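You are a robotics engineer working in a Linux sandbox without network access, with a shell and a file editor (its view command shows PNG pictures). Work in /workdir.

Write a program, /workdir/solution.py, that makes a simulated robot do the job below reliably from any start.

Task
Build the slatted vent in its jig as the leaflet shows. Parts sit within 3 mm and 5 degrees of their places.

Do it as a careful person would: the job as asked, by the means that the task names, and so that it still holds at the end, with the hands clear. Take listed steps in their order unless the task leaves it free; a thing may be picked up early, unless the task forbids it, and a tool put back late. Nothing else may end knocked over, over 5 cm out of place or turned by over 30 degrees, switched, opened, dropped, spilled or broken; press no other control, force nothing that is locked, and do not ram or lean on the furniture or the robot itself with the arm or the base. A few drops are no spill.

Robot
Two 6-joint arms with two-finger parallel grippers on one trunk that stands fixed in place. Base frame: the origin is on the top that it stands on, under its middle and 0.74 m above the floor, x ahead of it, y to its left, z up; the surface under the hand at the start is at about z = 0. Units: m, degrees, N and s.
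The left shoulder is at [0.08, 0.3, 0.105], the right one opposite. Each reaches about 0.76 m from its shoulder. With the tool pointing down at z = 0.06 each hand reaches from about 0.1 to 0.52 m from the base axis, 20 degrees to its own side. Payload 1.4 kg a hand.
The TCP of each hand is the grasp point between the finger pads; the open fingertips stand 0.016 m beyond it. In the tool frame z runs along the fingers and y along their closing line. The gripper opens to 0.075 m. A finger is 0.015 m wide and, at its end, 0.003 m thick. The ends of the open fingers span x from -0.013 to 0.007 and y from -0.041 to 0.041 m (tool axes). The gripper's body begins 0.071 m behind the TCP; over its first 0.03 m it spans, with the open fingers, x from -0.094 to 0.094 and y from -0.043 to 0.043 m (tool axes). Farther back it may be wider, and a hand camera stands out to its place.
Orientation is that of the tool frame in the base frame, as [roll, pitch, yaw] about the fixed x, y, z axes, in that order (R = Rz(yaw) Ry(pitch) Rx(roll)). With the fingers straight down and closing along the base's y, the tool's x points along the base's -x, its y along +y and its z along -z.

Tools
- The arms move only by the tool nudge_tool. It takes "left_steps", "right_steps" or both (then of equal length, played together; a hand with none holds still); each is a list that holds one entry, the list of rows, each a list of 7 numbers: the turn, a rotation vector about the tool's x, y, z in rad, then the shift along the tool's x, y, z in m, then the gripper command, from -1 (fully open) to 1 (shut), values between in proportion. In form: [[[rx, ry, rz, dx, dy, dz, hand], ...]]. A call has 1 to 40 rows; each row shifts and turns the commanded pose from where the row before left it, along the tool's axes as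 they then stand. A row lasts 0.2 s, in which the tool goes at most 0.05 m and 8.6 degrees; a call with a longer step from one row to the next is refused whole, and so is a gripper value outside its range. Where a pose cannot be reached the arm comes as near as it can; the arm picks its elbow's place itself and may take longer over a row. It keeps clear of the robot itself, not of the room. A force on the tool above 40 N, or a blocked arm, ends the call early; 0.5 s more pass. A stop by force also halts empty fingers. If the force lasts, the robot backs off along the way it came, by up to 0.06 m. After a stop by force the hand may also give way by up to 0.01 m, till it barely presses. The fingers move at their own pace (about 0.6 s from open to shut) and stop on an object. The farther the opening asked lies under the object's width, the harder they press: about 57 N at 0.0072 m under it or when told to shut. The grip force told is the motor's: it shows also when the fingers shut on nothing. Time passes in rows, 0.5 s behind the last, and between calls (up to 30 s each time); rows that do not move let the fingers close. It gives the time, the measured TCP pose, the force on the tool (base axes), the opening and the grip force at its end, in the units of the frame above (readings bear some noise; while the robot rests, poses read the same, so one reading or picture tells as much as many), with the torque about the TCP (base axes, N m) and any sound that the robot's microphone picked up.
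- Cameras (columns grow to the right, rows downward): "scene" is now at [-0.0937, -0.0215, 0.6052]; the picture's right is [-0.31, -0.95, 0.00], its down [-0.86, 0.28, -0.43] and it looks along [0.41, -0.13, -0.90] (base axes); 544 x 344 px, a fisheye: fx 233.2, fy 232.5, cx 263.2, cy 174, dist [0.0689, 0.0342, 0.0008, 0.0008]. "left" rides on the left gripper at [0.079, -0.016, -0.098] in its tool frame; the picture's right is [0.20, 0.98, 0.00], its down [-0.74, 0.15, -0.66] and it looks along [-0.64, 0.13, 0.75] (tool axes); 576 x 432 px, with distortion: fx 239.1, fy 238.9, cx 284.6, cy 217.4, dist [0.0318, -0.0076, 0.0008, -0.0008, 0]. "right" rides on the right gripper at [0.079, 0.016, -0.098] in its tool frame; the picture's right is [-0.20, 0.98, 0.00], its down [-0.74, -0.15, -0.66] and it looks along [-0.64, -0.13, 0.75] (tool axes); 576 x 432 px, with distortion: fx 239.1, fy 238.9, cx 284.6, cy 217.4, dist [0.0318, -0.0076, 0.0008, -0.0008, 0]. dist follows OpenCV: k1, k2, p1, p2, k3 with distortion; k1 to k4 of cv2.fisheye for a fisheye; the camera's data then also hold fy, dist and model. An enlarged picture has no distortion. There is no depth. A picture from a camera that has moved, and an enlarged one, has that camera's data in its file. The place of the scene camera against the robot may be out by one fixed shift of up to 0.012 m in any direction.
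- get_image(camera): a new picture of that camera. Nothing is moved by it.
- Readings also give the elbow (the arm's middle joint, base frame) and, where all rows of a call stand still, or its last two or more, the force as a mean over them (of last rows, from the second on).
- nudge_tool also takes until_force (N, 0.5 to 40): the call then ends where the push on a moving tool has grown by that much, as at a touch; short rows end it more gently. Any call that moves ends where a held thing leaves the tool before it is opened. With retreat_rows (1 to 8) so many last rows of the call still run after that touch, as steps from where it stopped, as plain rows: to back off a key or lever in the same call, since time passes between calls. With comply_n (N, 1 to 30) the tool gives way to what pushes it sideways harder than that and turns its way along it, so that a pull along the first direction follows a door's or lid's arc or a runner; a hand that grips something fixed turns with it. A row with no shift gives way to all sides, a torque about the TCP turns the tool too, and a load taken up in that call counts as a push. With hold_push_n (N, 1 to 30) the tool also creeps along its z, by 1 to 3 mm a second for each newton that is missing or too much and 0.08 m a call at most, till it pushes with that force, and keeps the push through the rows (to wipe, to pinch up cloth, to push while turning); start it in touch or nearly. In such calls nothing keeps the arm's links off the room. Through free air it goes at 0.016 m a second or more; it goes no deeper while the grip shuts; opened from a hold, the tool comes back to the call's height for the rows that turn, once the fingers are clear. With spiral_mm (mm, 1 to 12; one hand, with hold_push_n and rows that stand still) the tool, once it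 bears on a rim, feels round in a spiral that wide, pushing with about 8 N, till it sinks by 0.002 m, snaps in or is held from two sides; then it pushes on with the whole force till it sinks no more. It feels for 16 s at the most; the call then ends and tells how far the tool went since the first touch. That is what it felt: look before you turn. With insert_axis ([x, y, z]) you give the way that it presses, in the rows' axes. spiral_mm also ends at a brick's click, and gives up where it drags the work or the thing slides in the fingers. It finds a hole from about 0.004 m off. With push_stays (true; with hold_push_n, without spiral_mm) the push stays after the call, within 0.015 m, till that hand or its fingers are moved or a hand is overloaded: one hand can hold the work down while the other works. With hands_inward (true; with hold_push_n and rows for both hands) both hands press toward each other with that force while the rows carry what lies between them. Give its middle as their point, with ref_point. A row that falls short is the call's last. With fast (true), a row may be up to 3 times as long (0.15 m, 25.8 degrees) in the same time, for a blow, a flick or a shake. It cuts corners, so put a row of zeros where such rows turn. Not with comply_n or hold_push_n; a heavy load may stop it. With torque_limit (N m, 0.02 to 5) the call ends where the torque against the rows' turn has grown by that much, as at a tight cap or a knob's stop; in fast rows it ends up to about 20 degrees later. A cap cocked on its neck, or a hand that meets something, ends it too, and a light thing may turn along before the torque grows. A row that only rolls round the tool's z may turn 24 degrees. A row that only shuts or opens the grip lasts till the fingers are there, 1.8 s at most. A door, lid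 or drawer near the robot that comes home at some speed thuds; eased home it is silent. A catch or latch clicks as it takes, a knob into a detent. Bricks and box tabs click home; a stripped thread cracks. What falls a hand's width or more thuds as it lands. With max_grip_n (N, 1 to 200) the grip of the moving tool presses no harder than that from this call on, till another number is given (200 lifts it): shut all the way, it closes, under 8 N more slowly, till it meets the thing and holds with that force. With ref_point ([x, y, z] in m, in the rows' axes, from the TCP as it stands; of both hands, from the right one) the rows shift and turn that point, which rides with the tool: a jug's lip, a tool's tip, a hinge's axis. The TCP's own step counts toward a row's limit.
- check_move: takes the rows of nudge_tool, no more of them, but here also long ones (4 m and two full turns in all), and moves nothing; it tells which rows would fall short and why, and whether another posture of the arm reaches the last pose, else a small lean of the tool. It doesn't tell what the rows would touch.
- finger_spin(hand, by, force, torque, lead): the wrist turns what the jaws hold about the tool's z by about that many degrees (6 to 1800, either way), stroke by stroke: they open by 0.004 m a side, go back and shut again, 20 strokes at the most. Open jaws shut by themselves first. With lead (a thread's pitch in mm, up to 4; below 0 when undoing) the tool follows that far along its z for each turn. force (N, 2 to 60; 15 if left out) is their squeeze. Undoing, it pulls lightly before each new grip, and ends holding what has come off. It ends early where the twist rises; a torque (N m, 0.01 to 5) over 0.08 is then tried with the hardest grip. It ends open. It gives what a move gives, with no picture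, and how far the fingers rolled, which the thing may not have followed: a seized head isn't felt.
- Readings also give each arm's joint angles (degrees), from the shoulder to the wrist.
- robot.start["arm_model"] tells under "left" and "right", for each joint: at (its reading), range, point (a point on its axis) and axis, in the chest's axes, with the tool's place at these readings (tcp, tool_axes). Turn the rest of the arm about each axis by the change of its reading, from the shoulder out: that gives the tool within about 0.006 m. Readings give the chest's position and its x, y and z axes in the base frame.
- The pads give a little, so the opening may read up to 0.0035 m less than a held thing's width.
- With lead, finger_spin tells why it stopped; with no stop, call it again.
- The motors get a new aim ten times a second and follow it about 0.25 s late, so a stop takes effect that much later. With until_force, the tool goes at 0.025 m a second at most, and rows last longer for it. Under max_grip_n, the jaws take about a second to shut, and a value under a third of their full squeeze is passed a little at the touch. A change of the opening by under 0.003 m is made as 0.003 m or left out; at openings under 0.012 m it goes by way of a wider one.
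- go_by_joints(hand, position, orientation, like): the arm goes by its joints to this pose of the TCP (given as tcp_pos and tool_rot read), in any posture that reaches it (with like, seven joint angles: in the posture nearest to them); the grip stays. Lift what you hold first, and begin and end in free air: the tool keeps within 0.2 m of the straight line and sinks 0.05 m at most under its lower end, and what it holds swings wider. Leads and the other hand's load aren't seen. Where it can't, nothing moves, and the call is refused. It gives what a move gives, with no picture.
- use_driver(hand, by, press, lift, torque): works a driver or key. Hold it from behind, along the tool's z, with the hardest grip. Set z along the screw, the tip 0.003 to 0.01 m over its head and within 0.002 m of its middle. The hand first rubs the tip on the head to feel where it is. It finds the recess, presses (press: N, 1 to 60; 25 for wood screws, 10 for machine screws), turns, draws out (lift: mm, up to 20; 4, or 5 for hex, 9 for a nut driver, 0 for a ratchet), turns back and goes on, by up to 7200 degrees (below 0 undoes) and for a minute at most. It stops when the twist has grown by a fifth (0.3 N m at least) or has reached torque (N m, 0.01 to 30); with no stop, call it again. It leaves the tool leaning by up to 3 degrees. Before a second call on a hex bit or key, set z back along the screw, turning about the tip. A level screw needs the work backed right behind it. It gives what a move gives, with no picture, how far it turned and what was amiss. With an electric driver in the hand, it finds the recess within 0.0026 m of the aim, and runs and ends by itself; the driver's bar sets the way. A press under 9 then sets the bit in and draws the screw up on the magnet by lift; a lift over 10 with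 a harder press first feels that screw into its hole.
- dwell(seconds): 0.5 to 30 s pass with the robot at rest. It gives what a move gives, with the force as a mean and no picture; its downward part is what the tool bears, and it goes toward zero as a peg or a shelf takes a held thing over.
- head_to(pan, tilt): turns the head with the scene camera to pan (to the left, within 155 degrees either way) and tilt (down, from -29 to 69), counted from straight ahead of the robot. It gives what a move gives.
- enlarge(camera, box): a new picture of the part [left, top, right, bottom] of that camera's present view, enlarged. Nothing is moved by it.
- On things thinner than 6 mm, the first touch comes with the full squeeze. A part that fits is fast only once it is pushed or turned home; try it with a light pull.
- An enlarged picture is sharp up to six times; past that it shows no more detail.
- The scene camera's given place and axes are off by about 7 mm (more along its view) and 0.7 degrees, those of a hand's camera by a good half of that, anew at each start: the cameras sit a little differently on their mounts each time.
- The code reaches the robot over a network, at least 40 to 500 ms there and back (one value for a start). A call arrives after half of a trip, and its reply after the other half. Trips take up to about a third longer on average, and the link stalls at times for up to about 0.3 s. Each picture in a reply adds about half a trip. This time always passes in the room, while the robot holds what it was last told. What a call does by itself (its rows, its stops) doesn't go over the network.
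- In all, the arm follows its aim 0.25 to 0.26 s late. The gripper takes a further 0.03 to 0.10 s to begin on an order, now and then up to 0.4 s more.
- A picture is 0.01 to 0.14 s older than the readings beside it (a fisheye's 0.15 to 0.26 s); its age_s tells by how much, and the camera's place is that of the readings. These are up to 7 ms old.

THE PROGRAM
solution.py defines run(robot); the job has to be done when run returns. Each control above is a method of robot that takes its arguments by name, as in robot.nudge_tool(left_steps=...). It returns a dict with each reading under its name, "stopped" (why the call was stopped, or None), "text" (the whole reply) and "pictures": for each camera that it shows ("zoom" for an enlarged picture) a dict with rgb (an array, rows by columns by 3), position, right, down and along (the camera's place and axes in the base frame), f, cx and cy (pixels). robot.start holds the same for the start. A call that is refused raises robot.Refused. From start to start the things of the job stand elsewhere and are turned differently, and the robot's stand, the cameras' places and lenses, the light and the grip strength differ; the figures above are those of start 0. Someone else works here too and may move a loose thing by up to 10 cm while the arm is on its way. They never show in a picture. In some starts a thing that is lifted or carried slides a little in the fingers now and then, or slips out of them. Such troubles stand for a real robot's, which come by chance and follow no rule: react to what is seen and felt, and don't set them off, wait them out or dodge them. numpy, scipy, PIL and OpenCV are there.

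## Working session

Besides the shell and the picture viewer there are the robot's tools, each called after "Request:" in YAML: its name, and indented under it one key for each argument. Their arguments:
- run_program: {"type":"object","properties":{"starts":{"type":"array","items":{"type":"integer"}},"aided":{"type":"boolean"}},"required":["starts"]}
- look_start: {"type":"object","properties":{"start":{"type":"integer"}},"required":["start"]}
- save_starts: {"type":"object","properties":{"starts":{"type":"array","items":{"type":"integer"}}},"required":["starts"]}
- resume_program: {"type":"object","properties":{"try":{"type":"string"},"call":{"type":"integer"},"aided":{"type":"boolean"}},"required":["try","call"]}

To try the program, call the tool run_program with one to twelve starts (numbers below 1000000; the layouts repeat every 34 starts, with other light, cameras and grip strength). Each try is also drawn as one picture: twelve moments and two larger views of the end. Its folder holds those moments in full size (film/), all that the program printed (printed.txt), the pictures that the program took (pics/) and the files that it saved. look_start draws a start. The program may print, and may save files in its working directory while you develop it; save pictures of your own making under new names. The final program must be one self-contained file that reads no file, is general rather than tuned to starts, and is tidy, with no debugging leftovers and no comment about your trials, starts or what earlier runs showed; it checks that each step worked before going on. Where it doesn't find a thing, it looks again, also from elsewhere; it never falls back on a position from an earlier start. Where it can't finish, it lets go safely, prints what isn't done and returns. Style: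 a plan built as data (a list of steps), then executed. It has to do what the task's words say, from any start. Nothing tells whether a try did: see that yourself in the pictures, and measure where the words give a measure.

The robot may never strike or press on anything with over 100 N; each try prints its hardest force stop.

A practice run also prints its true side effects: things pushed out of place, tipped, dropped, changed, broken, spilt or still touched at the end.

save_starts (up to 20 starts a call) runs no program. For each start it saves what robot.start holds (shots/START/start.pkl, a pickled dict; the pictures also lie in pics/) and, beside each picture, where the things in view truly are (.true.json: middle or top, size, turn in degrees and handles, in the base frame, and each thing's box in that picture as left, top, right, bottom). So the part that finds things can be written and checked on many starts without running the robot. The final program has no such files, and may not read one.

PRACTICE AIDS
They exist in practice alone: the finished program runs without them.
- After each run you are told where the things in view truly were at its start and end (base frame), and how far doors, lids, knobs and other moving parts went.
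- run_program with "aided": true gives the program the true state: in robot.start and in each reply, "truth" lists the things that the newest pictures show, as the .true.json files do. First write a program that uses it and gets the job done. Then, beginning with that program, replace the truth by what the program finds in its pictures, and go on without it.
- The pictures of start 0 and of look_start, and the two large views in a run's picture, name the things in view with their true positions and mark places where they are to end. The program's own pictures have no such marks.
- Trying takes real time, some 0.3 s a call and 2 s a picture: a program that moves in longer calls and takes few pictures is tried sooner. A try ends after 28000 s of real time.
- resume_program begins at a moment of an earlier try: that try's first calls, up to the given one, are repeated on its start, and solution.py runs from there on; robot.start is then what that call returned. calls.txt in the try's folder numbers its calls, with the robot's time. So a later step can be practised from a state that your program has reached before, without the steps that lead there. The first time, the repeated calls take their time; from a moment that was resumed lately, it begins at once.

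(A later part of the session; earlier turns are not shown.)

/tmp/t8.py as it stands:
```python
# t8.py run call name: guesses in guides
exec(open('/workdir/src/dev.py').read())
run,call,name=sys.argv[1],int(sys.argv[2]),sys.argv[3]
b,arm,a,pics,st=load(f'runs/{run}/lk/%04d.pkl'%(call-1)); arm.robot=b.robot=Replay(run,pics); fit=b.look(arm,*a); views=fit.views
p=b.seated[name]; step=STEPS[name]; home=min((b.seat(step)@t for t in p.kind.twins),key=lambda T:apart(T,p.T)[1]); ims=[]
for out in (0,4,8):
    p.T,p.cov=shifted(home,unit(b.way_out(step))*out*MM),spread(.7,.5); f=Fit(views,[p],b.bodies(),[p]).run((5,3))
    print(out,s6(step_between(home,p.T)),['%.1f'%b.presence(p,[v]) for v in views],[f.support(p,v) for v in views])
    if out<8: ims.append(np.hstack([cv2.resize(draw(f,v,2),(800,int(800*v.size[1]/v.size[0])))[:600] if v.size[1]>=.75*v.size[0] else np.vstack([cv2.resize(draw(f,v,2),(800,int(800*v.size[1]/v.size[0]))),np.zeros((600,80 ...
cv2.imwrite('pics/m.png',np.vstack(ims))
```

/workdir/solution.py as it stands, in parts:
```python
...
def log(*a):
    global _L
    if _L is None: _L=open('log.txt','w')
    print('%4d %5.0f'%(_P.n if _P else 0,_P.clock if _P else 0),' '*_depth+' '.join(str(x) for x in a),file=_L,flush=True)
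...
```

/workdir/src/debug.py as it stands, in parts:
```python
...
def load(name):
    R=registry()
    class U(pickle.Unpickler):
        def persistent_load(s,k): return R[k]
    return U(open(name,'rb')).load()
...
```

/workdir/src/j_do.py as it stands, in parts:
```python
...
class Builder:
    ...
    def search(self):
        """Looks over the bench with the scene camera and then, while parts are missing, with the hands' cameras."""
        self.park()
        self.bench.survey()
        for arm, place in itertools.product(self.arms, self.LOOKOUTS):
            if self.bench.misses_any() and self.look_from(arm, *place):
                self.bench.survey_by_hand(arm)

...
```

```bash
cd /workdir && cat src/c_see.py; ls runs
```

```text
# ---------------------------------------------------------------- seeing

class Frame:
    """A pose in a parent frame, with the covariance of what is known about it."""

    def __init__(self, T, parent=None, cov=None):
        self.T, self.parent = T, parent
        self.cov = spread(0, 0) if cov is None else cov

    @property
    def world(self):
        return self.T if self.parent is None else self.parent.world @ self.T

    def chain(self):
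        return [self] + (self.parent.chain() if self.parent else [])


class Body(Frame):
    """A shape at a frame. One that is not exact only hides what lies behind it."""

    def __init__(self, name, shape, T, parent=None, cov=None, exact=True):
        super().__init__(T, parent, cov)
        self.name, self.shape, self.exact = name, shape, exact

    def corners(self):
        return apply(self.world, self.shape.corners)


class Part(Body):
    """A part of the kit. While it is adrift, its pose is known only roughly and each look searches for it."""

    def __init__(self, kind, T, parent=None, cov=None):
        super().__init__(kind.name, kind.shape, T, parent, cov)
        self.kind = kind
        self.is_adrift = self.was_missed = False
        self.grips, self.stand_out, self.presses = [], 0.0, 0

    def attach(self, parent, cov):
        """Makes the part ride on another frame (None: on the bench), where it now is."""
        self.T = self.world if parent is None else inv(parent.world) @ self.world
        self.parent, self.cov = parent, cov


class View:
    """A picture and the frame of the camera that took it (x right, y down, z ahead)."""

    def __init__(self, picture, camera):
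        self.camera = camera
        self.rgb = cv2.GaussianBlur(picture["rgb"].astype(np.float32), (0, 0), 0.7)
        self.size = np.array(self.rgb.shape[1::-1])
        self.lens = {key: value for key, value in picture.items() if key != "rgb"}

    def pixels_of(self, points):
        return project(self.lens, apply(inv(self.camera.world), points))

    def inside(self, pixels, margin=0):
        return ((pixels >= margin) & (pixels <= self.size - 1 - margin)).all(-1)


def camera_pose(picture):
    """The pose that the robot gives for a picture's camera."""
    axes = np.c_[picture["right"], picture["down"], picture["along"]]
    return pose(picture["position"], Rotation.from_matrix(axes).as_matrix())


def project(lens, points):
    """Pixels of points given in the camera's axes."""
    xy = points[..., :2] / np.maximum(points[..., 2:], 1e-3)
    r2 = np.minimum((xy ** 2).sum(-1, keepdims=True), 1e4) + 1e-12
    if lens.get("model") == "fisheye":
        angle = np.arctan(np.sqrt(r2))
        xy = xy * angle * np.polyval(np.r_[lens["dist"][::-1], 1], angle ** 2) / np.sqrt(r2)
    elif lens.get("model") == "radial":
        k1, k2, p1, p2, k3 = lens["dist"]
        r2 = np.minimum(r2, 3.0)
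        x, y = xy[..., :1], xy[..., 1:]
        xy = xy * (1 + r2 * (k1 + r2 * (k2 + r2 * k3))) + np.concatenate(
            [2 * p1 * x * y + p2 * (r2 + 2 * x * x), p1 * (r2 + 2 * y * y) + 2 * p2 * x * y], -1)
    return xy * [lens["f"], lens.get("fy", lens["f"])] + [lens["cx"], lens["cy"]] + PIXEL_SHIFT


PIXEL_SHIFT = -0.5


def sample(image, pixels):
    """The image's values at any array of pixel positions."""
    flat = pixels.reshape(-1, 2).astype(np.float32)
    padded = np.r_[flat, np.zeros((-len(flat) % 256, 2), np.float32)].reshape(-1, 256, 2)
    values = cv2.remap(image, padded, None, cv2.INTER_LINEAR, borderMode=cv2.BORDER_REPLICATE)
    return values.reshape(-1, *image.shape[2:])[:len(flat)].reshape(*pixels.shape[:-1], *image.shape[2:])


def chroma(rgb):
    """Colour without brightness: red against blue, and green against both."""
    r, g, b = np.moveaxis(np.log(np.asarray(rgb, np.float32) + 12), -1, 0)
    return np.stack([r - b, 1.5 * (g - (r + b) / 2)], -1)


def first_hits(bodies, origin, rays):
    """For each ray the distance (in ray lengths) to the first body met, and that body's index."""
    nearest, which = np.full(len(rays), np.inf), np.full(len(rays), -1)
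    for index, body in enumerate(bodies):
        back = inv(body.world)
        found = body.shape.cast(apply(back, origin), rays @ back[:3, :3].T)
        closer = found < nearest
        nearest[closer], which[closer] = found[closer], index
    return nearest, which


class Edges:
    """The edge samples of one body that one view should show, and the edges found near them."""

    def __init__(self, view, body, bodies, reach):
        self.view, self.body, self.reach = view, body, reach
        shape, T, C = body.shape, body.world, view.camera.world
        to_camera = inv(C) @ T
        eye = apply(inv(T), C[:3, 3])
        sight = unit(eye - shape.points)
        facing_a, facing_b = (sight * shape.side_a).sum(1), (sight * shape.side_b).sum(1)
        outline = (facing_a > 0) != (facing_b > 0)
        evenly_lit = np.minimum(shape.side_a @ T[2, :3], shape.side_b @ T[2, :3]) > 0.4
        crease = ~shape.is_smooth & ~evenly_lit & (facing_a > 0.1) & (facing_b > 0.1)
        keep = np.where(shape.is_rim, facing_a > 0.3, outline | crease)
        local = apply(to_camera, shape.points)
        pixels = project(view.lens, local)
        keep &= (local[:, 2] > 0.03) & (np.abs(local[:, :2]).max(1) < 2 * local[:, 2]) & view.inside(pixels, 4)
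        along = project(view.lens, apply(to_camera, shape.points + shape.reach)) - pixels
        index = np.flatnonzero(keep & (np.linalg.norm(along, axis=1) > 0.25))
        rays = apply(T, shape.points[index]) - C[:3, 3]
        distance = np.linalg.norm(rays, axis=1)
        clear = first_hits(bodies, C[:3, 3], rays)[0] > 1 - 0.6 * MM / distance
        index, rays, distance = index[clear], rays[clear], distance[clear]

        normal = unit(along[index]) @ [[0, 1], [-1, 0]]
        aside = unit(np.cross(rays, shape.reach[index] @ T[:3, :3].T)) * (2.5 * distance / view.lens["f"])[:, None]
        towards = project(view.lens, (rays + aside) @ C[:3, :3]) - pixels[index]
        aside *= np.sign((towards * normal).sum(1))[:, None]
        behind, ahead = (first_hits(bodies, C[:3, 3], rays + s * aside)[1] for s in (-1, 1))
        exact = np.array([b.exact for b in bodies] + [True])
        colours = np.array([COLOURS[b.shape.colour][0][:2] for b in bodies] + [(0, 0)])
        dark = np.array([b.shape.colour == "robot" for b in bodies] + [False], int)
        usable = exact[behind] & exact[ahead]
        index, behind, ahead = index[usable], behind[usable], ahead[usable]
        self.count = len(index)
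        self.points, self.pixels, self.normal = shape.points[index], pixels[index], normal[usable]
        self.is_outline = behind != ahead
        if self.count:
            inward = (project(view.lens, apply(to_camera, self.points + MM * shape.side_b[index])) - self.pixels)
            darker = np.sign((inward * self.normal).sum(1)) * shape.is_rim[index] + dark[ahead] - dark[behind]
            self._search(along[index], colours[ahead] - colours[behind], darker)

    def _search(self, along, contrast, darker):
        """Finds the likely edges across each sample: their offsets and their weights."""
        length = np.linalg.norm(along, axis=1, keepdims=True)
        taps = np.linspace(-1, 1, 5)[:, None, None] * (along * np.minimum(1, 7 / length))
        offsets = np.arange(-self.reach - 3, self.reach + 4)
        across = self.pixels[:, None] + offsets[:, None] * self.normal[:, None]
        profile = sample(self.view.rgb, across + taps[:, :, None]).mean(0)
        slope = np.linalg.norm(profile[:, 2:] - profile[:, :-2], axis=2)
        before, here, after = slope[:, 1:-3], slope[:, 2:-2], slope[:, 3:-1]
        strength = here / (profile[:, 3:-3].mean(2) + 40)
        weight = strength ** 2 / (strength ** 2 + 0.12 ** 2)
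        weight *= (here >= before) & (here > after) & self.view.inside(across[:, 3:-3], 1)

        sides = np.array([profile[:, 6:] + profile[:, 5:-1], profile[:, 1:-5] + profile[:, :-6]]) / 2
        light = sides.mean(3, keepdims=True) + 1
        change, new_hue = np.subtract(*chroma(sides)), np.subtract(*chroma(sides * light.min(0) / light))
        size = np.linalg.norm(contrast, axis=1)[:, None]
        agrees = np.einsum("nkc,nc->nk", change, contrast) / (size ** 2 + 1e-9)
        by_colour = np.where(size > 0.33, np.clip(agrees / 0.5, 0.03, 1),
                             0.7 / (1 + (np.linalg.norm(new_hue, axis=2) / 0.35) ** 4))
        by_shade = (profile[:, 5:-1] - profile[:, 1:-5]).sum(2) * darker[:, None] < 0
        weight *= np.where(darker[:, None] != 0, by_shade, by_colour)

        exact = offsets[3:-3] + 0.5 * (before - after) / np.minimum(before - 2 * here + after, -1e-6)
        best = np.argsort(-weight, axis=1)[:, :2 + self.reach // 4]
        self.weights = np.take_along_axis(weight, best, 1)
        self.offsets = np.clip(np.take_along_axis(exact, best, 1), -self.reach - 1, self.reach + 1)

    def linearise(self, frames):
        """How far each sample has moved across its edge, and how that changes with the frames."""
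        C = self.view.camera.world
        points = apply(self.body.world, self.points)
        local = apply(inv(C), points)
        probes = project(self.view.lens, local + np.r_[np.zeros((1, 3)), np.eye(3) * 1e-5][:, None])
        moved = ((probes - self.pixels) * self.normal).sum(2)
        gradient = (moved[1:] - moved[0]).T / 1e-5 @ C[:3, :3].T
        jacobian = np.zeros((self.count, 6 * len(frames)))
        for k, frame in enumerate(frames):
            sign = (frame in self.body.chain()) - (frame in self.view.camera.chain())
            if sign:
                F = frame.world
                jacobian[:, 6 * k:6 * k + 3] = sign * gradient @ F[:3, :3]
                jacobian[:, 6 * k + 3:6 * k + 6] = sign * np.cross(points - F[:3, 3], gradient) @ F[:3, :3]
        return moved[0], jacobian

    def support(self, width=1.5):
        """For each sample, how well an edge in the picture bears it out (0 to 1)."""
        moved = self.linearise([])[0]
        return (self.weights * np.exp(-0.5 * ((self.offsets - moved[:, None]) / width) ** 2)).max(1)


class Fit:
    """Moves the given frames till the edges of the watched bodies lie on edges in the views."""

    PIXEL_NOISE = 1.5
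    CLUTTER = 0.08

    def __init__(self, views, watched, bodies, frames):
        self.views, self.watched, self.bodies, self.frames = views, watched, bodies, frames
        self.prior = [frame.T.copy() for frame in frames]
        self.prior_cov = np.zeros((6 * len(frames),) * 2)
        for k, frame in enumerate(frames):
            self.prior_cov[6 * k:6 * k + 6, 6 * k:6 * k + 6] = frame.cov
        self.cov = self.prior_cov
        self.edges = []

    def run(self, reaches=(12, 5), search=False):
        for stage, reach in enumerate(reaches):
            found = [Edges(view, body, self.bodies, reach) for view in self.views for body in self.watched]
            self.edges = [e for e in found if e.count]
            if not self.edges or not self.frames:
                break
            widths = np.geomspace(max(reach / 2.5, 1.2), 1.0, 7)
            if search and stage == 0:
                self._search(reach)
                widths = np.geomspace(3.0, 1.2, 4)
            for width in widths:
                self._improve(width)
        return self

    def _stack(self):
        moved, jacobian = zip(*[e.linearise(self.frames) for e in self.edges])
        return (np.concatenate(moved), np.vstack(jacobian),
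                np.vstack([e.offsets for e in self.edges]), np.vstack([e.weights for e in self.edges]))

    def _move(self, step):
        for k, frame in enumerate(self.frames):
            frame.T = frame.T @ step_pose(step[6 * k:6 * k + 6])

    def _improve(self, width):
        moved, jacobian, offsets, weights = self._stack()
        gaps = offsets - moved[:, None]
        odds = weights * np.exp(-0.5 * (gaps / width) ** 2)
        share = odds / (odds.sum(1, keepdims=True) + self.CLUTTER) / max(width, self.PIXEL_NOISE) ** 2
        prior = np.linalg.inv(self.prior_cov)
        back = np.concatenate([step_between(f.T, T) for f, T in zip(self.frames, self.prior)])
        self.cov = np.linalg.inv(prior + jacobian.T @ (jacobian * share.sum(1)[:, None]))
        self._move(self.cov @ (prior @ back + jacobian.T @ (share * gaps).sum(1)))

    def _search(self, reach, tries=600):
        """A wide random search, so that the fit does not settle on a neighbouring edge."""
        _, jacobian, offsets, weights = self._stack()
        some = np.linspace(0, len(offsets) - 1, min(len(offsets), 500)).astype(int)
        root = np.linalg.cholesky(self.prior_cov)
        effect, offsets, weights = jacobian[some] @ root, offsets[some], weights[some]
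        grid = np.arange(-reach - 6, reach + 7)
        random = np.random.default_rng(0)
        steps = random.normal(size=(4 * tries, len(root)))
        steps[0] = 0
        scales, axes = np.linalg.eigh(effect.T @ effect / len(some))
        for width in np.geomspace(max(reach / 5, 2.5), 1.5, 6):
            table = (weights[:, :, None] * np.exp(-0.5 * ((offsets[:, :, None] - grid) / width) ** 2)).max(1)
            cells = np.clip(np.rint(steps @ effect.T).astype(int) - grid[0], 0, len(grid) - 1)
            score = table[np.arange(len(some)), cells].sum(1) - 0.5 * (steps ** 2).sum(1)
            best = steps[np.argsort(-score)[:tries // 20]]
            scatter = np.minimum(0.5, 0.5 * width / np.sqrt(np.maximum(scales, 1e-9)))
            steps = np.repeat(best, 20, axis=0) + random.normal(size=(tries, len(root))) * scatter @ axes.T
            steps[::20] = best
        self._move(root @ best[0])

    def support(self, body=None, view=None):
        """The mean support of a body's (or all) edges, and the number of samples behind it."""
        values = [e.support() for e in self.edges if body in (None, e.body) and view in (None, e.view)]
        values = np.concatenate(values) if values else np.zeros(0)
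        return (float(values.mean()) if len(values) else 0.0), len(values)

    def evidence(self, body=None):
        """The support that the edges have beyond what stray edges would give them."""
        support, count = self.support(body)
        return (support - 0.3) * count

    def cov_of(self, frame):
        k = 6 * self.frames.index(frame)
        return self.cov[k:k + 6, k:k + 6]

    def keep(self):
        """Stores the narrowed covariances in the frames."""
        for frame in self.frames:
            frame.cov = self.cov_of(frame).copy()
        return self

    def undo(self):
        for frame, T in zip(self.frames, self.prior):
            frame.T = T.copy()
001_start0
003_start0
004_start0
005_start0
006_start0
007_start0
007_start1
009_start2
010_start10
010_start11
010_start13
010_start16
010_start18
010_start4
011_start3
012_start3
013_start3
014_start3
015_start3
016_start2
016_start5
016_start6
016_start7
017_start2
017_start5
017_start6
018_start0
018_start1
018_start10
018_start12
018_start13
018_start14
018_start15
018_start16
018_start4
018_start6
018_start7
018_start8
019_start10
019_start3
020_start0
020_start1
020_start12
020_start14
020_start15
020_start16
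020_start17
020_start18
020_start4
020_start6
020_start7
020_start9
021_start10
021_start11
021_start13
021_start16
021_start17
021_start18
021_start19
021_start2
021_start3
021_start4
021_start5
021_start8
```

```bash
cd /workdir && cat src/debug.py src/dev.py src/build.py; cat /tmp/p1.py
```

```text
# ---- development only: logging, overlays, checkpoints
import json,pickle,time,os,traceback,io
np.set_printoptions(precision=2,suppress=True,linewidth=220)
RESUME=None; STOP=None; PICS=True; VERB=False; DROPS={}
#CONFIG
class Proxy:
    def __init__(s,r): s.r=r; s.start=r.start; s.Refused=r.Refused; s.n=0; s.pics=0; s.truth=[]; s.clock=0; s.last=None
    def __getattr__(s,k):
        def f(**kw):
            s.n+=1; s.pics+=k in('get_image','enlarge'); rep=getattr(s.r,k)(**kw); s.clock=rep.get('clock',s.clock); s.last=rep
            if rep.get('truth') and rep.get('pictures'): s.truth=rep['truth']
            if rep.get('stopped'): log('STOPPED',rep['stopped'])
            snd=[l for l in rep.get('text','').splitlines() if 'sound' in l.lower() or 'heard' in l.lower()]
            if snd: log('SOUND',snd)
            return rep
        return f
_T0=time.time(); _P=None; _L=None; _depth=0
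def log(*a):
    global _L
    if _L is None: _L=open('log.txt','w')
    print('%4d %5.0f'%(_P.n if _P else 0,_P.clock if _P else 0),' '*_depth+' '.join(str(x) for x in a),file=_L,flush=True)
def s6(d): return '[%5.1f %5.1f %5.1f|%5.2f %5.2f %5.2f]'%(*(d[:3]*1e3),*(d[3:]/DEG))
def registry():
    g=globals(); R={k:v for k,v in g.items() if isinstance(v,(type,Shape,Kind,Holder))}
    for k in KIT: R['shape '+k.name]=k.shape
    for h in (RACK,BLOCK): R['shape '+h.name]=h.shape
    for nm,L in (('SH',SHELVES),('ST',STAND),('LK',LINK_SHAPES),('FL',FINGERS['left']),('FR',FINGERS['right'])):
        for i,v in enumerate(L): R[nm+str(i)]=v
    R['robot']=_P; R['Refused']=_P.Refused; return R
def save(b,name):
    ids={id(v):k for k,v in registry().items()}
    class P(pickle.Pickler):
        def persistent_id(s,o): return ids.get(id(o))
    P(open(name,'wb')).dump(b)
def load(name):
    R=registry()
    class U(pickle.Unpickler):
        def persistent_load(s,k): return R[k]
    return U(open(name,'rb')).load()
def draw(fit,view,label=''):
    im=np.clip(view.rgb,0,255).astype(np.uint8)[:,:,::-1].copy()
    for e in fit.edges:
        if e.view is not view: continue
        px=project(view.lens,apply(inv(view.camera.world)@e.body.world,e.points)); s=e.support()
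        for p,q in zip(px,s): cv2.circle(im,tuple(int(v) for v in np.rint(p*16)),10,(0,255,0) if q>0.3 else (0,0,255),-1,cv2.LINE_AA,4)
    cv2.putText(im,label,(5,15),0,0.5,(0,255,255),1)
    return im
def wrap(cls,name,before=None,after=None,indent=0):
    if not hasattr(cls,name): return
    f=getattr(cls,name)
    def g(self,*a,**k):
        global _depth
        c=before(self,*a,**k) if before else None
        _depth+=indent
        try: r=f(self,*a,**k)
        except Setback as e:
            if not getattr(e,'told',0): log('SETBACK',e); e.told=1
            raise
        finally: _depth-=indent
        if after: after(self,c,r,*a,**k)
        return r
    setattr(cls,name,g)
_B=None; _STEP=None; _GOAL=None
def to_true(bench):
    y0=min((.05,0,-.05,-.1),key=lambda y:abs(y-bench.jig.T[1,3])); return pose((.312,y0,0))@inv(bench.jig.T)
def truth_of(bench,part):
    c=(to_true(bench)@part.world)[:3,3]
    ts=[t for t in _P.truth if part.name in t['name'] and 'centre' in t]
    if not ts: return ''
    t=min(ts,key=lambda t:np.linalg.norm(t['centre']-c)); return 'est-true %s y%s t%s'%(((c-t['centre'])*1e3).round(1),t.get('yaw'),t.get('tilt'))
def after_look(bench,c,fit,arm,*a,**k):
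    m='look %s inn %s sup %.2f/%d'%(arm.hand[0],s6(step_between(c,arm.tool.T)),*fit.support())
    if arm.held:
        m+=' held %.2f/%d %s'%(*fit.support(arm.held),s6(step_between(_HOLD,arm.held.T)) if _HOLD is not None else '')
        if _GOAL is not None and _GOAL.kind is arm.held.kind:
            h=bench.seat(_GOAL); tw=min(arm.held.kind.twins,key=lambda t:apart(h@t,arm.held.world)[1]); W=arm.held.world@inv(tw)
            if apart(h,W)[0]<0.12: m+=' seat '+s6(np.r_[W[:3,3]-h[:3,3],turn_of(W@inv(h))])
        m+=' '+truth_of(bench,arm.held)
    elif _PART is not None and _PART in fit.watched:
        m+=' part %.2f/%d %s %s'%(*fit.support(_PART),s6(step_between(_HOLD,inv(arm.tool.T)@_PART.world)) if _PART in bench.loose or _PART.is_adrift else '',truth_of(bench,_PART))
    low=[(p.name,)+tuple(np.round(fit.support(p),2)) for p in bench.loose if fit.support(p)[1]>=40 and fit.support(p)[0]<0.38 and p.parent is None]
    log(m); json.dump(_P.truth,open('lk/%04d.json'%_P.n,'w'),default=list)
    if low: log('LOW',[(a,float(b),int(c)) for a,b,c in low])
    if PICS:
        os.makedirs('ov',exist_ok=True)
        for i,v in enumerate(fit.views): cv2.imwrite('ov/%04d_%d.jpg'%(_P.n,i),draw(fit,v,str(_P.n)),[1,88])
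_HOLD=None; _PART=None
def tell(s):
    h=s.hold.tool
    return '%s cost %.1f z %s tip %s tilt %s open %.0f short %.0f'%(s.arm.hand,s.cost,h[:3,2].round(2),((h@pose(FINGERTIP))[:3,3]*1e3).round(),s.tilt,s.opening*1e3,s.short*1e3)
def before_pick(b,part,s):
    global _HOLD,_PART
    _HOLD=inv(s.hold.tool); _PART=part
    log('PICK',part.name,'at',(part.world[:3,3]*1e3).round(),'up',part.world[2,:3].round(2),tell(s))
def before_push(b,part,s,shift):
    global _HOLD,_PART
    _HOLD=inv(s.hold.tool); _PART=part
    log('PUSH',part.name,'at',(part.world[:3,3]*1e3).round(),'by',(shift*1e3).round(),tell(s))
def before_hand(b,place,giver,s):
    global _HOLD,_PART
    _HOLD=inv(s.twin@s.hold.tool); _PART=giver.held
    log('HAND_OVER',(place[:3,3]*1e3).round(),tell(s))
def before_seat(b,st,s):
    global _GOAL,_HOLD
    _GOAL=st; _HOLD=inv(s.hold.tool); log('INSERT' if st.name in STEPS else 'SET_DOWN',(b.bench.seat(st)[:3,3]*1e3).round(),tell(s))
def before_do(b,st):
    global _STEP
    save(b,'state_%d.pkl'%_P.n)
    if st is not _STEP: log('==== STEP',st.name,'real %.0fs'%(time.time()-_T0))
    _STEP=st
_travel=Builder.travel
def travel(b,arm,goal):
    if arm.held and _STEP and _STEP.name in DROPS and goal is not None:
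        f=DROPS.pop(_STEP.name)
        if f is None: f=np.random.default_rng([int(abs(v)*1e4) for v in _P.start['left_tcp_pos']]+[_P.n]).random()
        path=np.array([arm.joints]+(b.planner.route(arm,goal) or [arm.joints+1e-3])); d=np.r_[0,np.cumsum(np.abs(np.diff(path,axis=0)).max(1)+1e-9)]
        mid=np.array([np.interp(f*d[-1],d,c) for c in path.T]); arm.go([q for q,e in zip(path[1:],d[1:]) if e<f*d[-1]]+[mid])
        log('INJECT drop',round(f,2),(arm.held.world[:3,3]*1e3).round()); arm.set_opening(arm.opening+0.014); arm.set_opening(0)
        raise Setback('injected drop')
    _travel(b,arm,goal)
Builder.travel=travel
def force(arm): return 'F%s'%np.round(_P.last[arm.hand+'_force'])
def after_follow(c,part):
    d=step_between(c,part.T)
    if np.abs(d[:3]).max()>2e-3 or np.abs(d[3:]).max()>1.5*DEG: log('SLID',s6(d))
_ff=Bench._follow_load
def _fl(part,views,bodies):
    c=part.T.copy(); _ff(part,views,bodies); after_follow(c,part)
Bench._follow_load=staticmethod(_fl)
def after_view(a,c,v):
    st=_P.start; m=inv(a._pose_in(st))@camera_pose(st['pictures'][a.hand])
    T=camera_pose(v.lens)@inv(m); R=tool_pose(a.hand,a.joints); d=np.r_[T[:3,3]-R[:3,3],step_between(R,T)[3:]]
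    if np.abs(d[3:]).max()>0.17*DEG: log('DRIFT',s6(d))
wrap(Arm,'view',None,after_view)
def before_look(b,arm,*a,**k):
    os.makedirs('lk',exist_ok=True); save((b,arm,a,_P.pics,_STEP and _STEP.name),'lk/%04d.pkl'%(_P.n+1)); return arm.tool.T.copy()
wrap(Bench,'look',before_look,after_look)
for nm in ('enter','push_home','back_out'): wrap(Seating,nm,(lambda nm:lambda b,*a,**k:log(nm.upper()))(nm))
wrap(Builder,'pick',before_pick,indent=1)
wrap(Builder,'push',before_push,indent=1)
wrap(Builder,'hand_over',before_hand,indent=1)
wrap(Builder,'seat',before_seat,indent=1)
wrap(Builder,'advance',before_do)
for nm in ('recover','search','withdraw'): wrap(Builder,nm,(lambda nm:lambda b,*a,**k:log(nm.upper()))(nm),indent=1)
wrap(Planner,'way_for',lambda *a:time.time(),lambda p,c,r,st:time.time()-c>3 and log('planned in %.0fs'%(time.time()-c)))
wrap(Bench,'find_in_seat',lambda b,st,l:st.name in b.seated,lambda b,c,r,st,l:not c and st.name in b.seated and log('FOUND_IN_SEAT',st.name,b.seated[st.name].stand_out))
wrap(Bench,'_fit_in_guides',None,lambda b,c,r,p,st,v:log('presence %.1f'%r))
wrap(Arm,'go',None,lambda s,c,r,path,**k:log('go',s.hand[0],'n',len(path),'miss',(s.joints-path[-1])/DEG))
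wrap(Arm,'settle',lambda s,j,*a:(j-s.joints)*s.FINE/DEG,lambda s,c,r,j,f,*a:a or log('settle',c,'left',(j-s.joints)*s.FINE/DEG))
wrap(Arm,'follow',None,lambda s,c,r,path,**k:log('follow miss',(s.joints-path[-1])/DEG,force(s)))
wrap(Arm,'lower',lambda s,q,**k:s.joints.copy(),lambda s,c,r,q,**k:log('lower %.1f mm, short %.1f'%((q-c[1])*s.lever(s.joints)*1e3,(q-s.joints[1])*s.lever(s.joints)*1e3),'others',(s.joints-c)/DEG,force(s)))
wrap(Arm,'send',None,lambda s,c,r,cmds:VERB and log('    send',len(cmds),'cmd-read',(s.command+s.sag-s.joints)/DEG,'read',s.joints/DEG))
wrap(Arm,'wiggle',None,lambda s,c,r,j,z:log('wiggle',z,force(s)))
wrap(Arm,'set_opening',None,lambda s,c,r,o:log('opening %.1f -> %.1f'%(o*1e3,s.opening*1e3),force(s)))
wrap(Arm,'calibrate_camera',lambda s:s.camera.T.copy(),lambda s,c,r:log('mount',c[:3,3]*1e3,s6(step_between(c,s.camera.T))))
def after_survey(b,c,r,*a,**k):
    miss={k.name:b.missing(k) for k in KIT if b.missing(k)}
    log('SURVEY missing',miss,'jig',b.jig.T[:2,3]*1e3,[(p.name,((to_true(b)@p.world)[:3,3]*1e3).round().tolist(),p.world[2,:3].round(2).tolist(),truth_of(b,p)) for p in b.loose if p.is_adrift])
    save((b,_SURVEY.views),'survey_%d.pkl'%_P.n)
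_si=Survey.__init__
def _sn(s,*a):
    global _SURVEY
    _SURVEY=s; _si(s,*a)
Survey.__init__=_sn
wrap(Bench,'find_missing',None,after_survey)
wrap(Bench,'check_seated',None,lambda b,c,r,arm,st:(p:=b.seated[st.name]) and log('SEATED',st.name,'out %.1f'%(p.stand_out*1e3),truth_of(b,p),s6(np.r_[(inv(b.jig.T)@p.T)[:3,3]-st.home[:3,3],min((turn_of(inv(b.jig.T)@p.T@t@inv(st.home)) for t in p.kind.twins),key=np.linalg.norm)])))
_run=run
def run(robot):
    global _P,Builder,PLAN
    _P=Proxy(robot)
    if 'random' in DROPS:
        g=np.random.default_rng([int(abs(v)*1e4) for v in robot.start['left_tcp_pos']]); kinds=DROPS.pop('random')
        for k in g.permutation(len(kinds))[:DROPS.pop('n',2)]: DROPS[g.choice([s.name for s in PLAN if s.kind.name==kinds[k]])]=None
        log('DROPS',DROPS)
    if STOP: PLAN=PLAN[:[s.name for s in PLAN].index(STOP)+1]
    if RESUME:
        b=load(RESUME); _P.n=int(RESUME.split('_')[-1][:-4]); b.troubles=(Setback,robot.Refused,np.linalg.LinAlgError); b.prepare=lambda:b.__dict__.pop('prepare'); cls=Builder; Builder=lambda r:b
        globals()['BuilderClass']=cls
    try: _run(_P)
    except Exception as e:
        log(traceback.format_exc()); print('FAILED',_STEP and _STEP.name,repr(e))
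    log('END real %.0fs'%(time.time()-_T0))
import glob,pickle,json,sys,time,os
for f in sorted(glob.glob('/workdir/src/[a-z]_*.py')):
    exec(compile(open(f).read(),f,'exec'),globals())
sys.path.insert(0,'/workdir/src')
from mont import mont
np.set_printoptions(precision=2,suppress=True,linewidth=200)
def draw(fit,view,scale=1,label=''):
    im=np.clip(view.rgb,0,255).astype(np.uint8)[:,:,::-1].copy()
    if scale!=1: im=cv2.resize(im,None,fx=scale,fy=scale,interpolation=cv2.INTER_CUBIC)
    for e in fit.edges:
        if e.view is not view: continue
        px=project(view.lens,apply(inv(view.camera.world)@e.body.world,e.points)); s=e.support()
        for p,q in zip(px,s):
            cv2.circle(im,tuple(np.rint(((p+0.5)*scale-0.5)*16).astype(int)),16,(0,255,0) if q>0.3 else (0,0,255),-1,cv2.LINE_AA,4)
    cv2.putText(im,label,(5,15),0,0.5,(0,255,255),1)
    return im
def s6(d): return '[%6.2f %6.2f %6.2f | %5.2f %5.2f %5.2f]'%(*(d[:3]*1e3),*(d[3:]/DEG))
def rectify(view,T,xs,ys,ppm=8):
    X,Y=np.meshgrid(np.arange(xs[0],xs[1],1/ppm),np.arange(ys[1],ys[0],-1/ppm))
    P=np.stack([X,Y,0*X],-1)*MM
    px=project(view.lens,apply(inv(view.camera.world)@T,P))
    im=(np.clip(sample(view.rgb,px),0,255)*view.inside(px)[...,None]).astype(np.uint8)[:,:,::-1].copy()
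    for x in range(int(np.ceil(xs[0])),int(xs[1])):
        u=int((x-xs[0])*ppm); cv2.line(im,(u,0),(u,10 if x%5==0 else 4),(255,255,255),1)
        if x%10==0: cv2.putText(im,str(x),(u-10,24),0,0.4,(255,255,255),1)
    for y in range(int(np.ceil(ys[0])),int(ys[1])):
        v=int((ys[1]-y)*ppm); cv2.line(im,(0,v),(10 if y%5==0 else 4,v),(255,255,255),1)
        if y%10==0: cv2.putText(im,str(y),(12,v+4),0,0.4,(255,255,255),1)
    return im
from PIL import Image
def picture(png):
    d=json.load(open(png[:-4]+'.json')); d={k:(np.array(v) if isinstance(v,list) else v) for k,v in d.items()}
    d['rgb']=np.array(Image.open(png).convert('RGB')); return d
def run_pics(run):
    return [f for f in sorted(glob.glob(glob.glob(f'/workdir/runs/{run}')[0]+'/pics/*.png'),key=lambda f:int(os.path.basename(f).split('_')[0])) if not os.path.basename(f).startswith('000')]
class Replay:
    """serves a run's pictures in order from the k-th on"""
    def __init__(s,run,k=0): s.files=run_pics(run); s.k=k; s.start=None
    def _next(s):
        f=s.files[s.k]; s.k+=1; return {'pictures':{os.path.basename(f)[:-4].split('_')[1]:picture(f)}}
    def get_image(s,**k): return s._next()
    def enlarge(s,**k): return s._next()
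    def head_to(s,**k): pass
    def dwell(s,**k): pass
def registry(robot):
    g=globals(); R={k:v for k,v in g.items() if isinstance(v,(type,Shape,Kind,Holder))}
    for k in KIT: R['shape '+k.name]=k.shape
    for h in (RACK,BLOCK): R['shape '+h.name]=h.shape
    for nm,L in (('SH',SHELVES),('ST',STAND),('LK',LINK_SHAPES),('FL',FINGERS['left']),('FR',FINGERS['right'])):
        for i,v in enumerate(L): R[nm+str(i)]=v
    R['robot']=robot; R['Refused']=RuntimeError; return R
def load(name,robot=None):
    R=registry(robot)
    class U(pickle.Unpickler):
        def persistent_load(s,k): return R[k]
    return U(open(name,'rb')).load()
def pic_index(run,call):
    """index in run_pics of the picture of that call"""
    n=[int(l.split()[0]) for l in open(glob.glob(f'/workdir/runs/{run}')[0]+'/calls.txt') if l.split()[-1] in('get_image','enlarge')]
    return n.index(call)
def wire(im,view,shape,T,col=(0,255,255),scale=1):
    for s in shape.solids:
        for a,b,*_ in s.edges:
            p=view.pixels_of(apply(T,np.array([a,b])))
            cv2.line(im,*[tuple(np.rint(((q+.5)*scale-.5)*16).astype(int).tolist()) for q in p],col,1,cv2.LINE_AA,4)
import glob,sys
s=''.join(open(f).read() for f in sorted(glob.glob('/workdir/src/[a-z]_*.py')))
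conf=[a for a in sys.argv[1:] if '=' in a]
for extra in sys.argv[1:]:
    if '=' not in extra: s+='\n\n'+open(f'/workdir/src/{extra}.py').read()
s=s.replace('#CONFIG','\n'.join(conf))
open('/workdir/solution.py','w').write(s)
compile(s,'solution.py','exec')
print(len(s.splitlines()),'lines')
import glob,re,collections,numpy as np
D=collections.defaultdict(list)
for f in sorted(glob.glob('/workdir/runs/02[01]*/log.txt')):
    L=open(f).read().splitlines()
    for i,l in enumerate(L[:-1]):
        if ' presence ' in l and ' SEATED ' in L[i+1]:
            D[L[i+1].split('SEATED ')[1].split(' out')[0]].append(float(l.split()[-1]))
for k,v in D.items(): print(k,np.sort(np.round(v)).astype(int)[:8],np.median(v))
```

```bash
cd /workdir && cat > /tmp/so.py <<'E'
import glob,re,sys,numpy as np
for f in sorted(glob.glob('/workdir/runs/%s/log.txt'%sys.argv[1])):
    L=open(f).read().splitlines(); last=''
    for i,l in enumerate(L):
        m=re.search(r' seat (\[.*?\])',l)
        if m: last=m.group(1)
        if ' PUSH ' in l: last='push'
        if ' SEATED ' in l:
            out=float(l.split(' out ')[1].split()[0]); m=re.search(r'est-true \[(.*?)\] y(\S+) t(\S+)',l); est=re.findall(r'\[(.*?)\]',l)[-1].replace('|',' ').split()
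            tz=float(est[2])-float(m.group(1).split()[2]) if m else np.nan
            if out>2.0 or tz>1.6: print(f.split('/')[3],l.split()[0],l.split('SEATED ')[1].split(' out')[0],'out',out,'true dz %.1f'%tz,'tilt',m and m.group(3),'est',est[2:5],'held',last,L[i-1].split()[-1])
E
python3 /tmp/so.py '02[01]*'
```

```text
020_start1 527 far left dowel out 4.3 true dz 0.0 tilt 0 est ['4.3', '0.00', '0.03'] held [  0.5  -0.0   0.0|-0.14 -0.28 -0.19] 3.4
020_start14 495 far left dowel out 4.2 true dz 0.0 tilt 0 est ['4.2', '0.02', '0.03'] held [  1.0  -0.0   1.8| 0.20 -0.24 -0.21] 0.1
020_start17 795 right short facing out 1.4 true dz 3.0 tilt 9 est ['0.8', '0.26', '-0.36'] held [  0.7  -0.2   2.8| 0.64 -2.05  0.29] 88.3
020_start4 798 left short facing out 1.2 true dz 3.0 tilt 10 est ['1.0', '-0.33', '-0.06'] held [ -0.3  -0.2   3.5| 0.74  2.23 -0.06] 79.0
021_start10 254 right end board out 3.8 true dz -12.0 tilt 0 est ['3.3', '-1.46', '0.27'] held [ -1.0   0.2   0.0|-0.10  0.40 -0.06] 58.0
021_start10 267 right end board out 3.5 true dz -12.0 tilt 0 est ['3.0', '-1.67', '-0.29'] held push 41.6
021_start10 278 right end board out 3.7 true dz -12.0 tilt 0 est ['3.0', '-1.78', '-0.43'] held push 65.1
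021_start10 291 right end board out 3.6 true dz -12.0 tilt 0 est ['3.2', '-1.58', '0.23'] held push 65.1
021_start3 552 near right dowel out 0.6 true dz 15.0 tilt 3 est ['0.6', '-0.08', '-0.08'] held [ -0.4   1.0   0.2| 0.45 -0.08 -0.07] 2.7
021_start4 902 near left dowel out 2.8 true dz 0.0 tilt 0 est ['2.7', '0.61', '0.43'] held [ -0.5   0.1   2.2| 0.38  0.39  0.20] 6.6
021_start4 2394 right short facing out 8.8 true dz 4.0 tilt 3 est ['4.2', '-0.16', '2.98'] held [ -1.0  -1.4   3.8| 1.29  2.69  0.25] 125.9
021_start4 2409 right short facing out 10.5 true dz 8.0 tilt 2 est ['7.8', '0.24', '-1.74'] held push 130.8
021_start4 2422 right short facing out 10.2 true dz 8.0 tilt 2 est ['7.3', '0.12', '-1.88'] held push 179.1
021_start4 2435 right short facing out 10.2 true dz 8.0 tilt 2 est ['7.4', '0.06', '-1.80'] held push 180.5
021_start4 2648 right short facing out 6.1 true dz 8.0 tilt 2 est ['4.6', '0.18', '-0.99'] held push 56.8
021_start4 2661 right short facing out 10.7 true dz 8.0 tilt 2 est ['7.8', '0.31', '-1.86'] held push 169.5
021_start4 2676 right short facing out 10.6 true dz 8.0 tilt 2 est ['7.6', '0.15', '-1.96'] held push 197.3
```

```bash
cd /workdir && grep -n "SEATED" runs/021_start10/log.txt | head -12; python3 -c "
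import json
for t in json.load(open('runs/021_start10/lk/0254.json')): print(t['name'],t.get('centre'),t.get('yaw'),t.get('tilt'))
"; python3 /tmp/t8.py 021_start10 254 "right end board"
```

```text
65:  77   173  SEATED near jamb out 0.3 est-true [-0.3  0.2  0.2] y-90.0 t0 [ -0.1   0.2   0.2| 0.03 -0.05  0.03]
105: 117   245  SEATED far jamb out -0.0 est-true [ 0.2 -0.4 -0.2] y-90.0 t0 [ -0.0  -0.4  -0.2| 0.05 -0.54  0.08]
205: 213   473  SEATED left end board out 1.3 est-true [-0.1  0.2  0.1] y90.0 t180 [ -0.1   0.0   0.1| 0.24 -1.02 -0.43]
249: 254   554  SEATED right end board out 3.8 est-true [-228.8  -18.8   15.3] y2.0 t0 [ -0.8   0.4   3.3|-1.46  0.27 -0.59]
265: 267   582  SEATED right end board out 3.5 est-true [-229.3  -19.    15. ] y2.0 t0 [ -1.3   0.2   3.0|-1.67 -0.29 -0.52]
279: 278   606  SEATED right end board out 3.7 est-true [-229.3  -19.    15. ] y2.0 t0 [ -1.3   0.2   3.0|-1.78 -0.43 -0.35]
295: 291   633  SEATED right end board out 3.6 est-true [-228.7  -18.9   15.2] y2.0 t0 [ -0.7   0.3   3.2|-1.58  0.23 -0.50]
381: 383   795  SEATED slat 1 out 0.7 est-true [0.3 0.7 0.4] y-90.0 t45 [ -0.7   0.3   0.1|-0.07 -0.24 -0.19]
421: 422   863  SEATED slat 2 out 0.8 est-true [0.4 0.9 0.7] y-90.0 t45 [  0.4   0.5   0.4| 0.13 -0.18 -0.04]
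456: 456   919  SEATED slat 3 out 0.3 est-true [0.3 0.9 0.2] y-90.0 t45 [ -0.7   0.5  -0.1| 0.11  0.28  0.05]
492: 490   980  SEATED slat 4 out 0.3 est-true [-0.6  0.7  0.4] y-90.0 t45 [ -0.6   0.3   0.1| 0.09 -0.07  0.04]
527: 523  1036  SEATED slat 5 out 0.1 est-true [0.6 0.6 0. ] y-90.0 t45 [ -0.4   0.2  -0.3| 0.11 -0.03 -0.03]
near jamb [0.243, -0.05, 0.035] -90.0 0
end board [0.312, 0.072, 0.035] 90.0 180
long facing [0.391, 0.285, 0.006] 4.0 0
short facing [0.404, -0.384, 0.006] -175.0 0
far jamb [0.381, -0.05, 0.035] -90.0 0
end board [0.54, -0.153, 0.023] 2.0 0
long facing [0.302, 0.415, 0.006] 166.0 0
short facing [0.491, -0.35, 0.006] 6.0 0
cedar slat [0.288, -0.267, 0.028] -90.0 0
cedar slat [0.288, -0.305, 0.028] -90.0 0
cedar slat [0.288, -0.343, 0.028] -90.0 0
cedar slat [0.288, -0.381, 0.028] -90.0 0
cedar slat [0.288, -0.419, 0.028] -90.0 0
cedar slat [0.288, -0.457, 0.028] -90.0 0
dowel [0.465, -0.085, 0.022] -90.0 0
dowel [0.465, -0.123, 0.022] -90.0 0
0 [ -0.61   0.11  -0.27 | -0.11 -0.03 -0.07] ['31.8', '18.3'] [(0.6144961361053293, 63), (0.5852746600118777, 53)]
4 [ -0.65   0.58   3.32 | -1.46  0.27 -0.23] ['33.9', '24.2'] [(0.6102905100067377, 64), (0.5756934525282534, 82)]
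8 [ -0.76   1.06   7.73 | -0.17  0.03  0.11] ['24.7', '-1.6'] [(0.5260178847259083, 67), (0.27217942179832466, 80)]
```

```bash
cd /workdir && sed -n 205,250p runs/021_start10/log.txt | cut -c1-220
```

```text
 213   473  SEATED left end board out 1.3 est-true [-0.1  0.2  0.1] y90.0 t180 [ -0.1   0.0   0.1| 0.24 -1.02 -0.43]
 213   473 ==== STEP right end board real 497s
 213   473 PICK end board at [ 538. -148.   23.] up [0. 0. 1.] right cost 1.9 z [ 0.  0. -1.] tip [0. 0. 3.] tilt -4 open 32 short 0
 214   481  go r n 4 miss [ 0.04 -0.25 -0.95  0.79  0.29  0.14]
 215   481  look r inn [  1.2   1.6  -1.6| 0.25  0.45  0.07] sup 0.57/949 part 0.10/72 [  6.4 -26.2 -81.2|-12.99 -2.19  0.31] est-true [-3.4  0.2  0. ] y2.0 t0
 215   481  LOW [('end board', 0.1, 72)]
 215   481  SETBACK the end board is not where it was
 215   481 RECOVER
 216   483  opening 64.7 -> 64.8 F[-0.  1. -0.]
 218   486  opening 32.0 -> 32.0 F[-2.  1. -1.]
 219   494  go r n 4 miss [-0.05  0.34  0.22  0.03 -0.26  0.15]
 221   494  presence -10.7
 221   494  SEARCH
 225   494   SURVEY missing {} jig [313.36 -47.99] []
 225   494 PICK end board at [ 541. -149.   23.] up [-0.  0.  1.] right cost 2.4 z [ 0.  0. -1.] tip [15.  0.  3.] tilt -4 open 32 short 0
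 226   509  go r n 4 miss [-0.06  0.15 -0.88  0.59  0.33 -0.  ]
 227   509  look r inn [ -1.2  -0.7  -0.5| 0.08  0.12 -0.03] sup 0.63/932 part 0.97/70 [  0.5 -24.1 -75.7|-12.99 -1.15  0.16] est-true [ 0.4  0.  -0. ] y2.0 t0
 228   512  go r n 1 miss [ 0.09 -0.23 -0.14  0.25  0.21  0.1 ]
 229   512  look r inn [  0.2   0.4   0.2| 0.04  0.07  0.09] sup 0.64/855 part 0.95/85 [  1.7  -9.5 -33.5|-7.87 -0.47  0.10] est-true [ 0.4 -0.3 -0. ] y2.0 t0
 230   517  lower 34.1 mm, short 1.8 others [-0.02  3.85  0.06  0.04  0.03 -0.03] F[-2.  0.  2.]
 231   517  look r inn [  0.1   0.5  -0.4|-0.09  0.06  0.06] sup 0.64/808 part 0.82/86 [  0.6  -0.4  -1.9|-4.07  0.12  0.18] est-true [ 0.7 -0.5 -0. ] y2.0 t0
 232   520  lower 1.9 mm, short 1.5 others [-0.02  0.04  0.62 -0.36 -0.04 -0.02] F[-4. -1. -1.]
 233   520  look r inn [  0.0   0.3   0.3| 0.10 -0.07  0.01] sup 0.64/793 part 0.85/87 [  0.5   0.6   1.5|-3.67  0.19  0.16] est-true [ 0.7 -0.5 -0. ] y2.0 t0
 234   522  opening 0.0 -> 11.1 F[0. 0. 2.]
 235   522  look r inn [  0.4  -0.1   0.1| 0.04 -0.00 -0.09] sup 0.65/821 held 0.84/79 [  0.4   0.1   1.7|-0.21  0.32 -0.06] est-true [ 0.2 -0.5 -0.1] y2.0 t0
 236   526  follow miss [ 0.01  0.38  1.25 -0.26 -0.03 -0.06] F[ 4.  1. -0.]
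 237   526  look r inn [ -0.1  -0.7   0.4| 0.15 -0.01  0.01] sup 0.62/955 held 0.80/79 [  0.5   0.1   1.4|-0.20  0.10 -0.16] est-true [ 3.3  0.2 65.6] y2.0 t0
 237   526 INSERT [ 314. -170.   35.] right cost 0.6 z [ 0.  0. -1.] tip [15.  0.  3.] tilt 0 open 22 short 0
 238   532  go r n 4 miss [-0.18 -0.05  1.52 -0.8   0.01 -0.18]
 239   532  look r inn [ -1.5   0.2   0.1|-0.05 -0.51  0.06] sup 0.66/1315 held 0.62/77 [  0.5   0.2   1.5|-0.09  0.31 -0.08] seat [ -0.5  -1.7  77.4|-0.15  0.12 -0.04] est-true [-228.7  -21.2   89.4] y2.0 t0
 239   532  ENTER
 240   535  go r n 1 miss [-0.06  0.22  0.21 -0.13  0.06 -0.01]
 241   537  settle [ 0.03  0.    0.   -0.1  -0.1  -0.01] left [-0.02  0.   -0.   -0.   -0.14 -0.06]
 243   537  look r inn [ -0.0   0.2  -0.4| 0.06  0.12 -0.08] sup 0.64/1740 held 0.53/179 [  0.4   0.1   2.0|-0.24  0.22 -0.14] seat [  0.4  -0.1  51.5| 0.16 -1.11 -0.09] est-true [-227.9  -19.6   63.5] y2.0 t0
 244   541  lower 12.8 mm, short 0.4 others [ 0.08  2.53 -0.05 -0.04 -0.09 -0.05] F[-2. -1. -0.]
 246   541  look r inn [ -0.3  -0.1  -0.3|-0.07 -0.13  0.12] sup 0.65/1635 held 0.55/168 [  0.5   0.1   1.8|-0.24  0.16 -0.05] seat [ -0.2   0.1  40.1|-0.61  1.00 -0.01] est-true [-228.4  -19.3   52.1] y2.0 t0
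 246   541  PUSH_HOME
 247   547  follow miss [-0.06  0.01 -0.48  0.7   0.02  0.17] F[3. 1. 4.]
 249   547  look r inn [  0.1   0.7   0.2| 0.23  0.09 -0.19] sup 0.65/1229 held 0.59/89 [  0.1   0.1   1.8| 0.01  0.22 -0.10] seat [ -1.0   0.2   0.0|-0.10  0.40 -0.06] est-true [-229.3  -19.3   12. ] y2.0 t0
 251   551  opening 22.0 -> 22.1 F[ 0. -0. -0.]
 251   551  WITHDRAW
 252   554   follow miss [ 0.05 -0.29  0.18 -0.11 -0.02 -0.05] F[2. 0. 0.]
 254   554  look r inn [ -0.4  -0.4  -0.2|-0.05 -0.03  0.17] sup 0.65/1690 part 0.59/123  est-true [-228.8  -19.3   11.7] y2.0 t0
 254   554  presence 58.0
 254   554  SEATED right end board out 3.8 est-true [-228.8  -18.8   15.3] y2.0 t0 [ -0.8   0.4   3.3|-1.46  0.27 -0.59]
 254   554 PUSH end board at [ 313. -170.   38.] by [  0.  -0. -13.] right cost 0.3 z [ 0.    0.03 -1.  ] tip [-36.  -1.  28.] tilt 0 open 0 short 0
```

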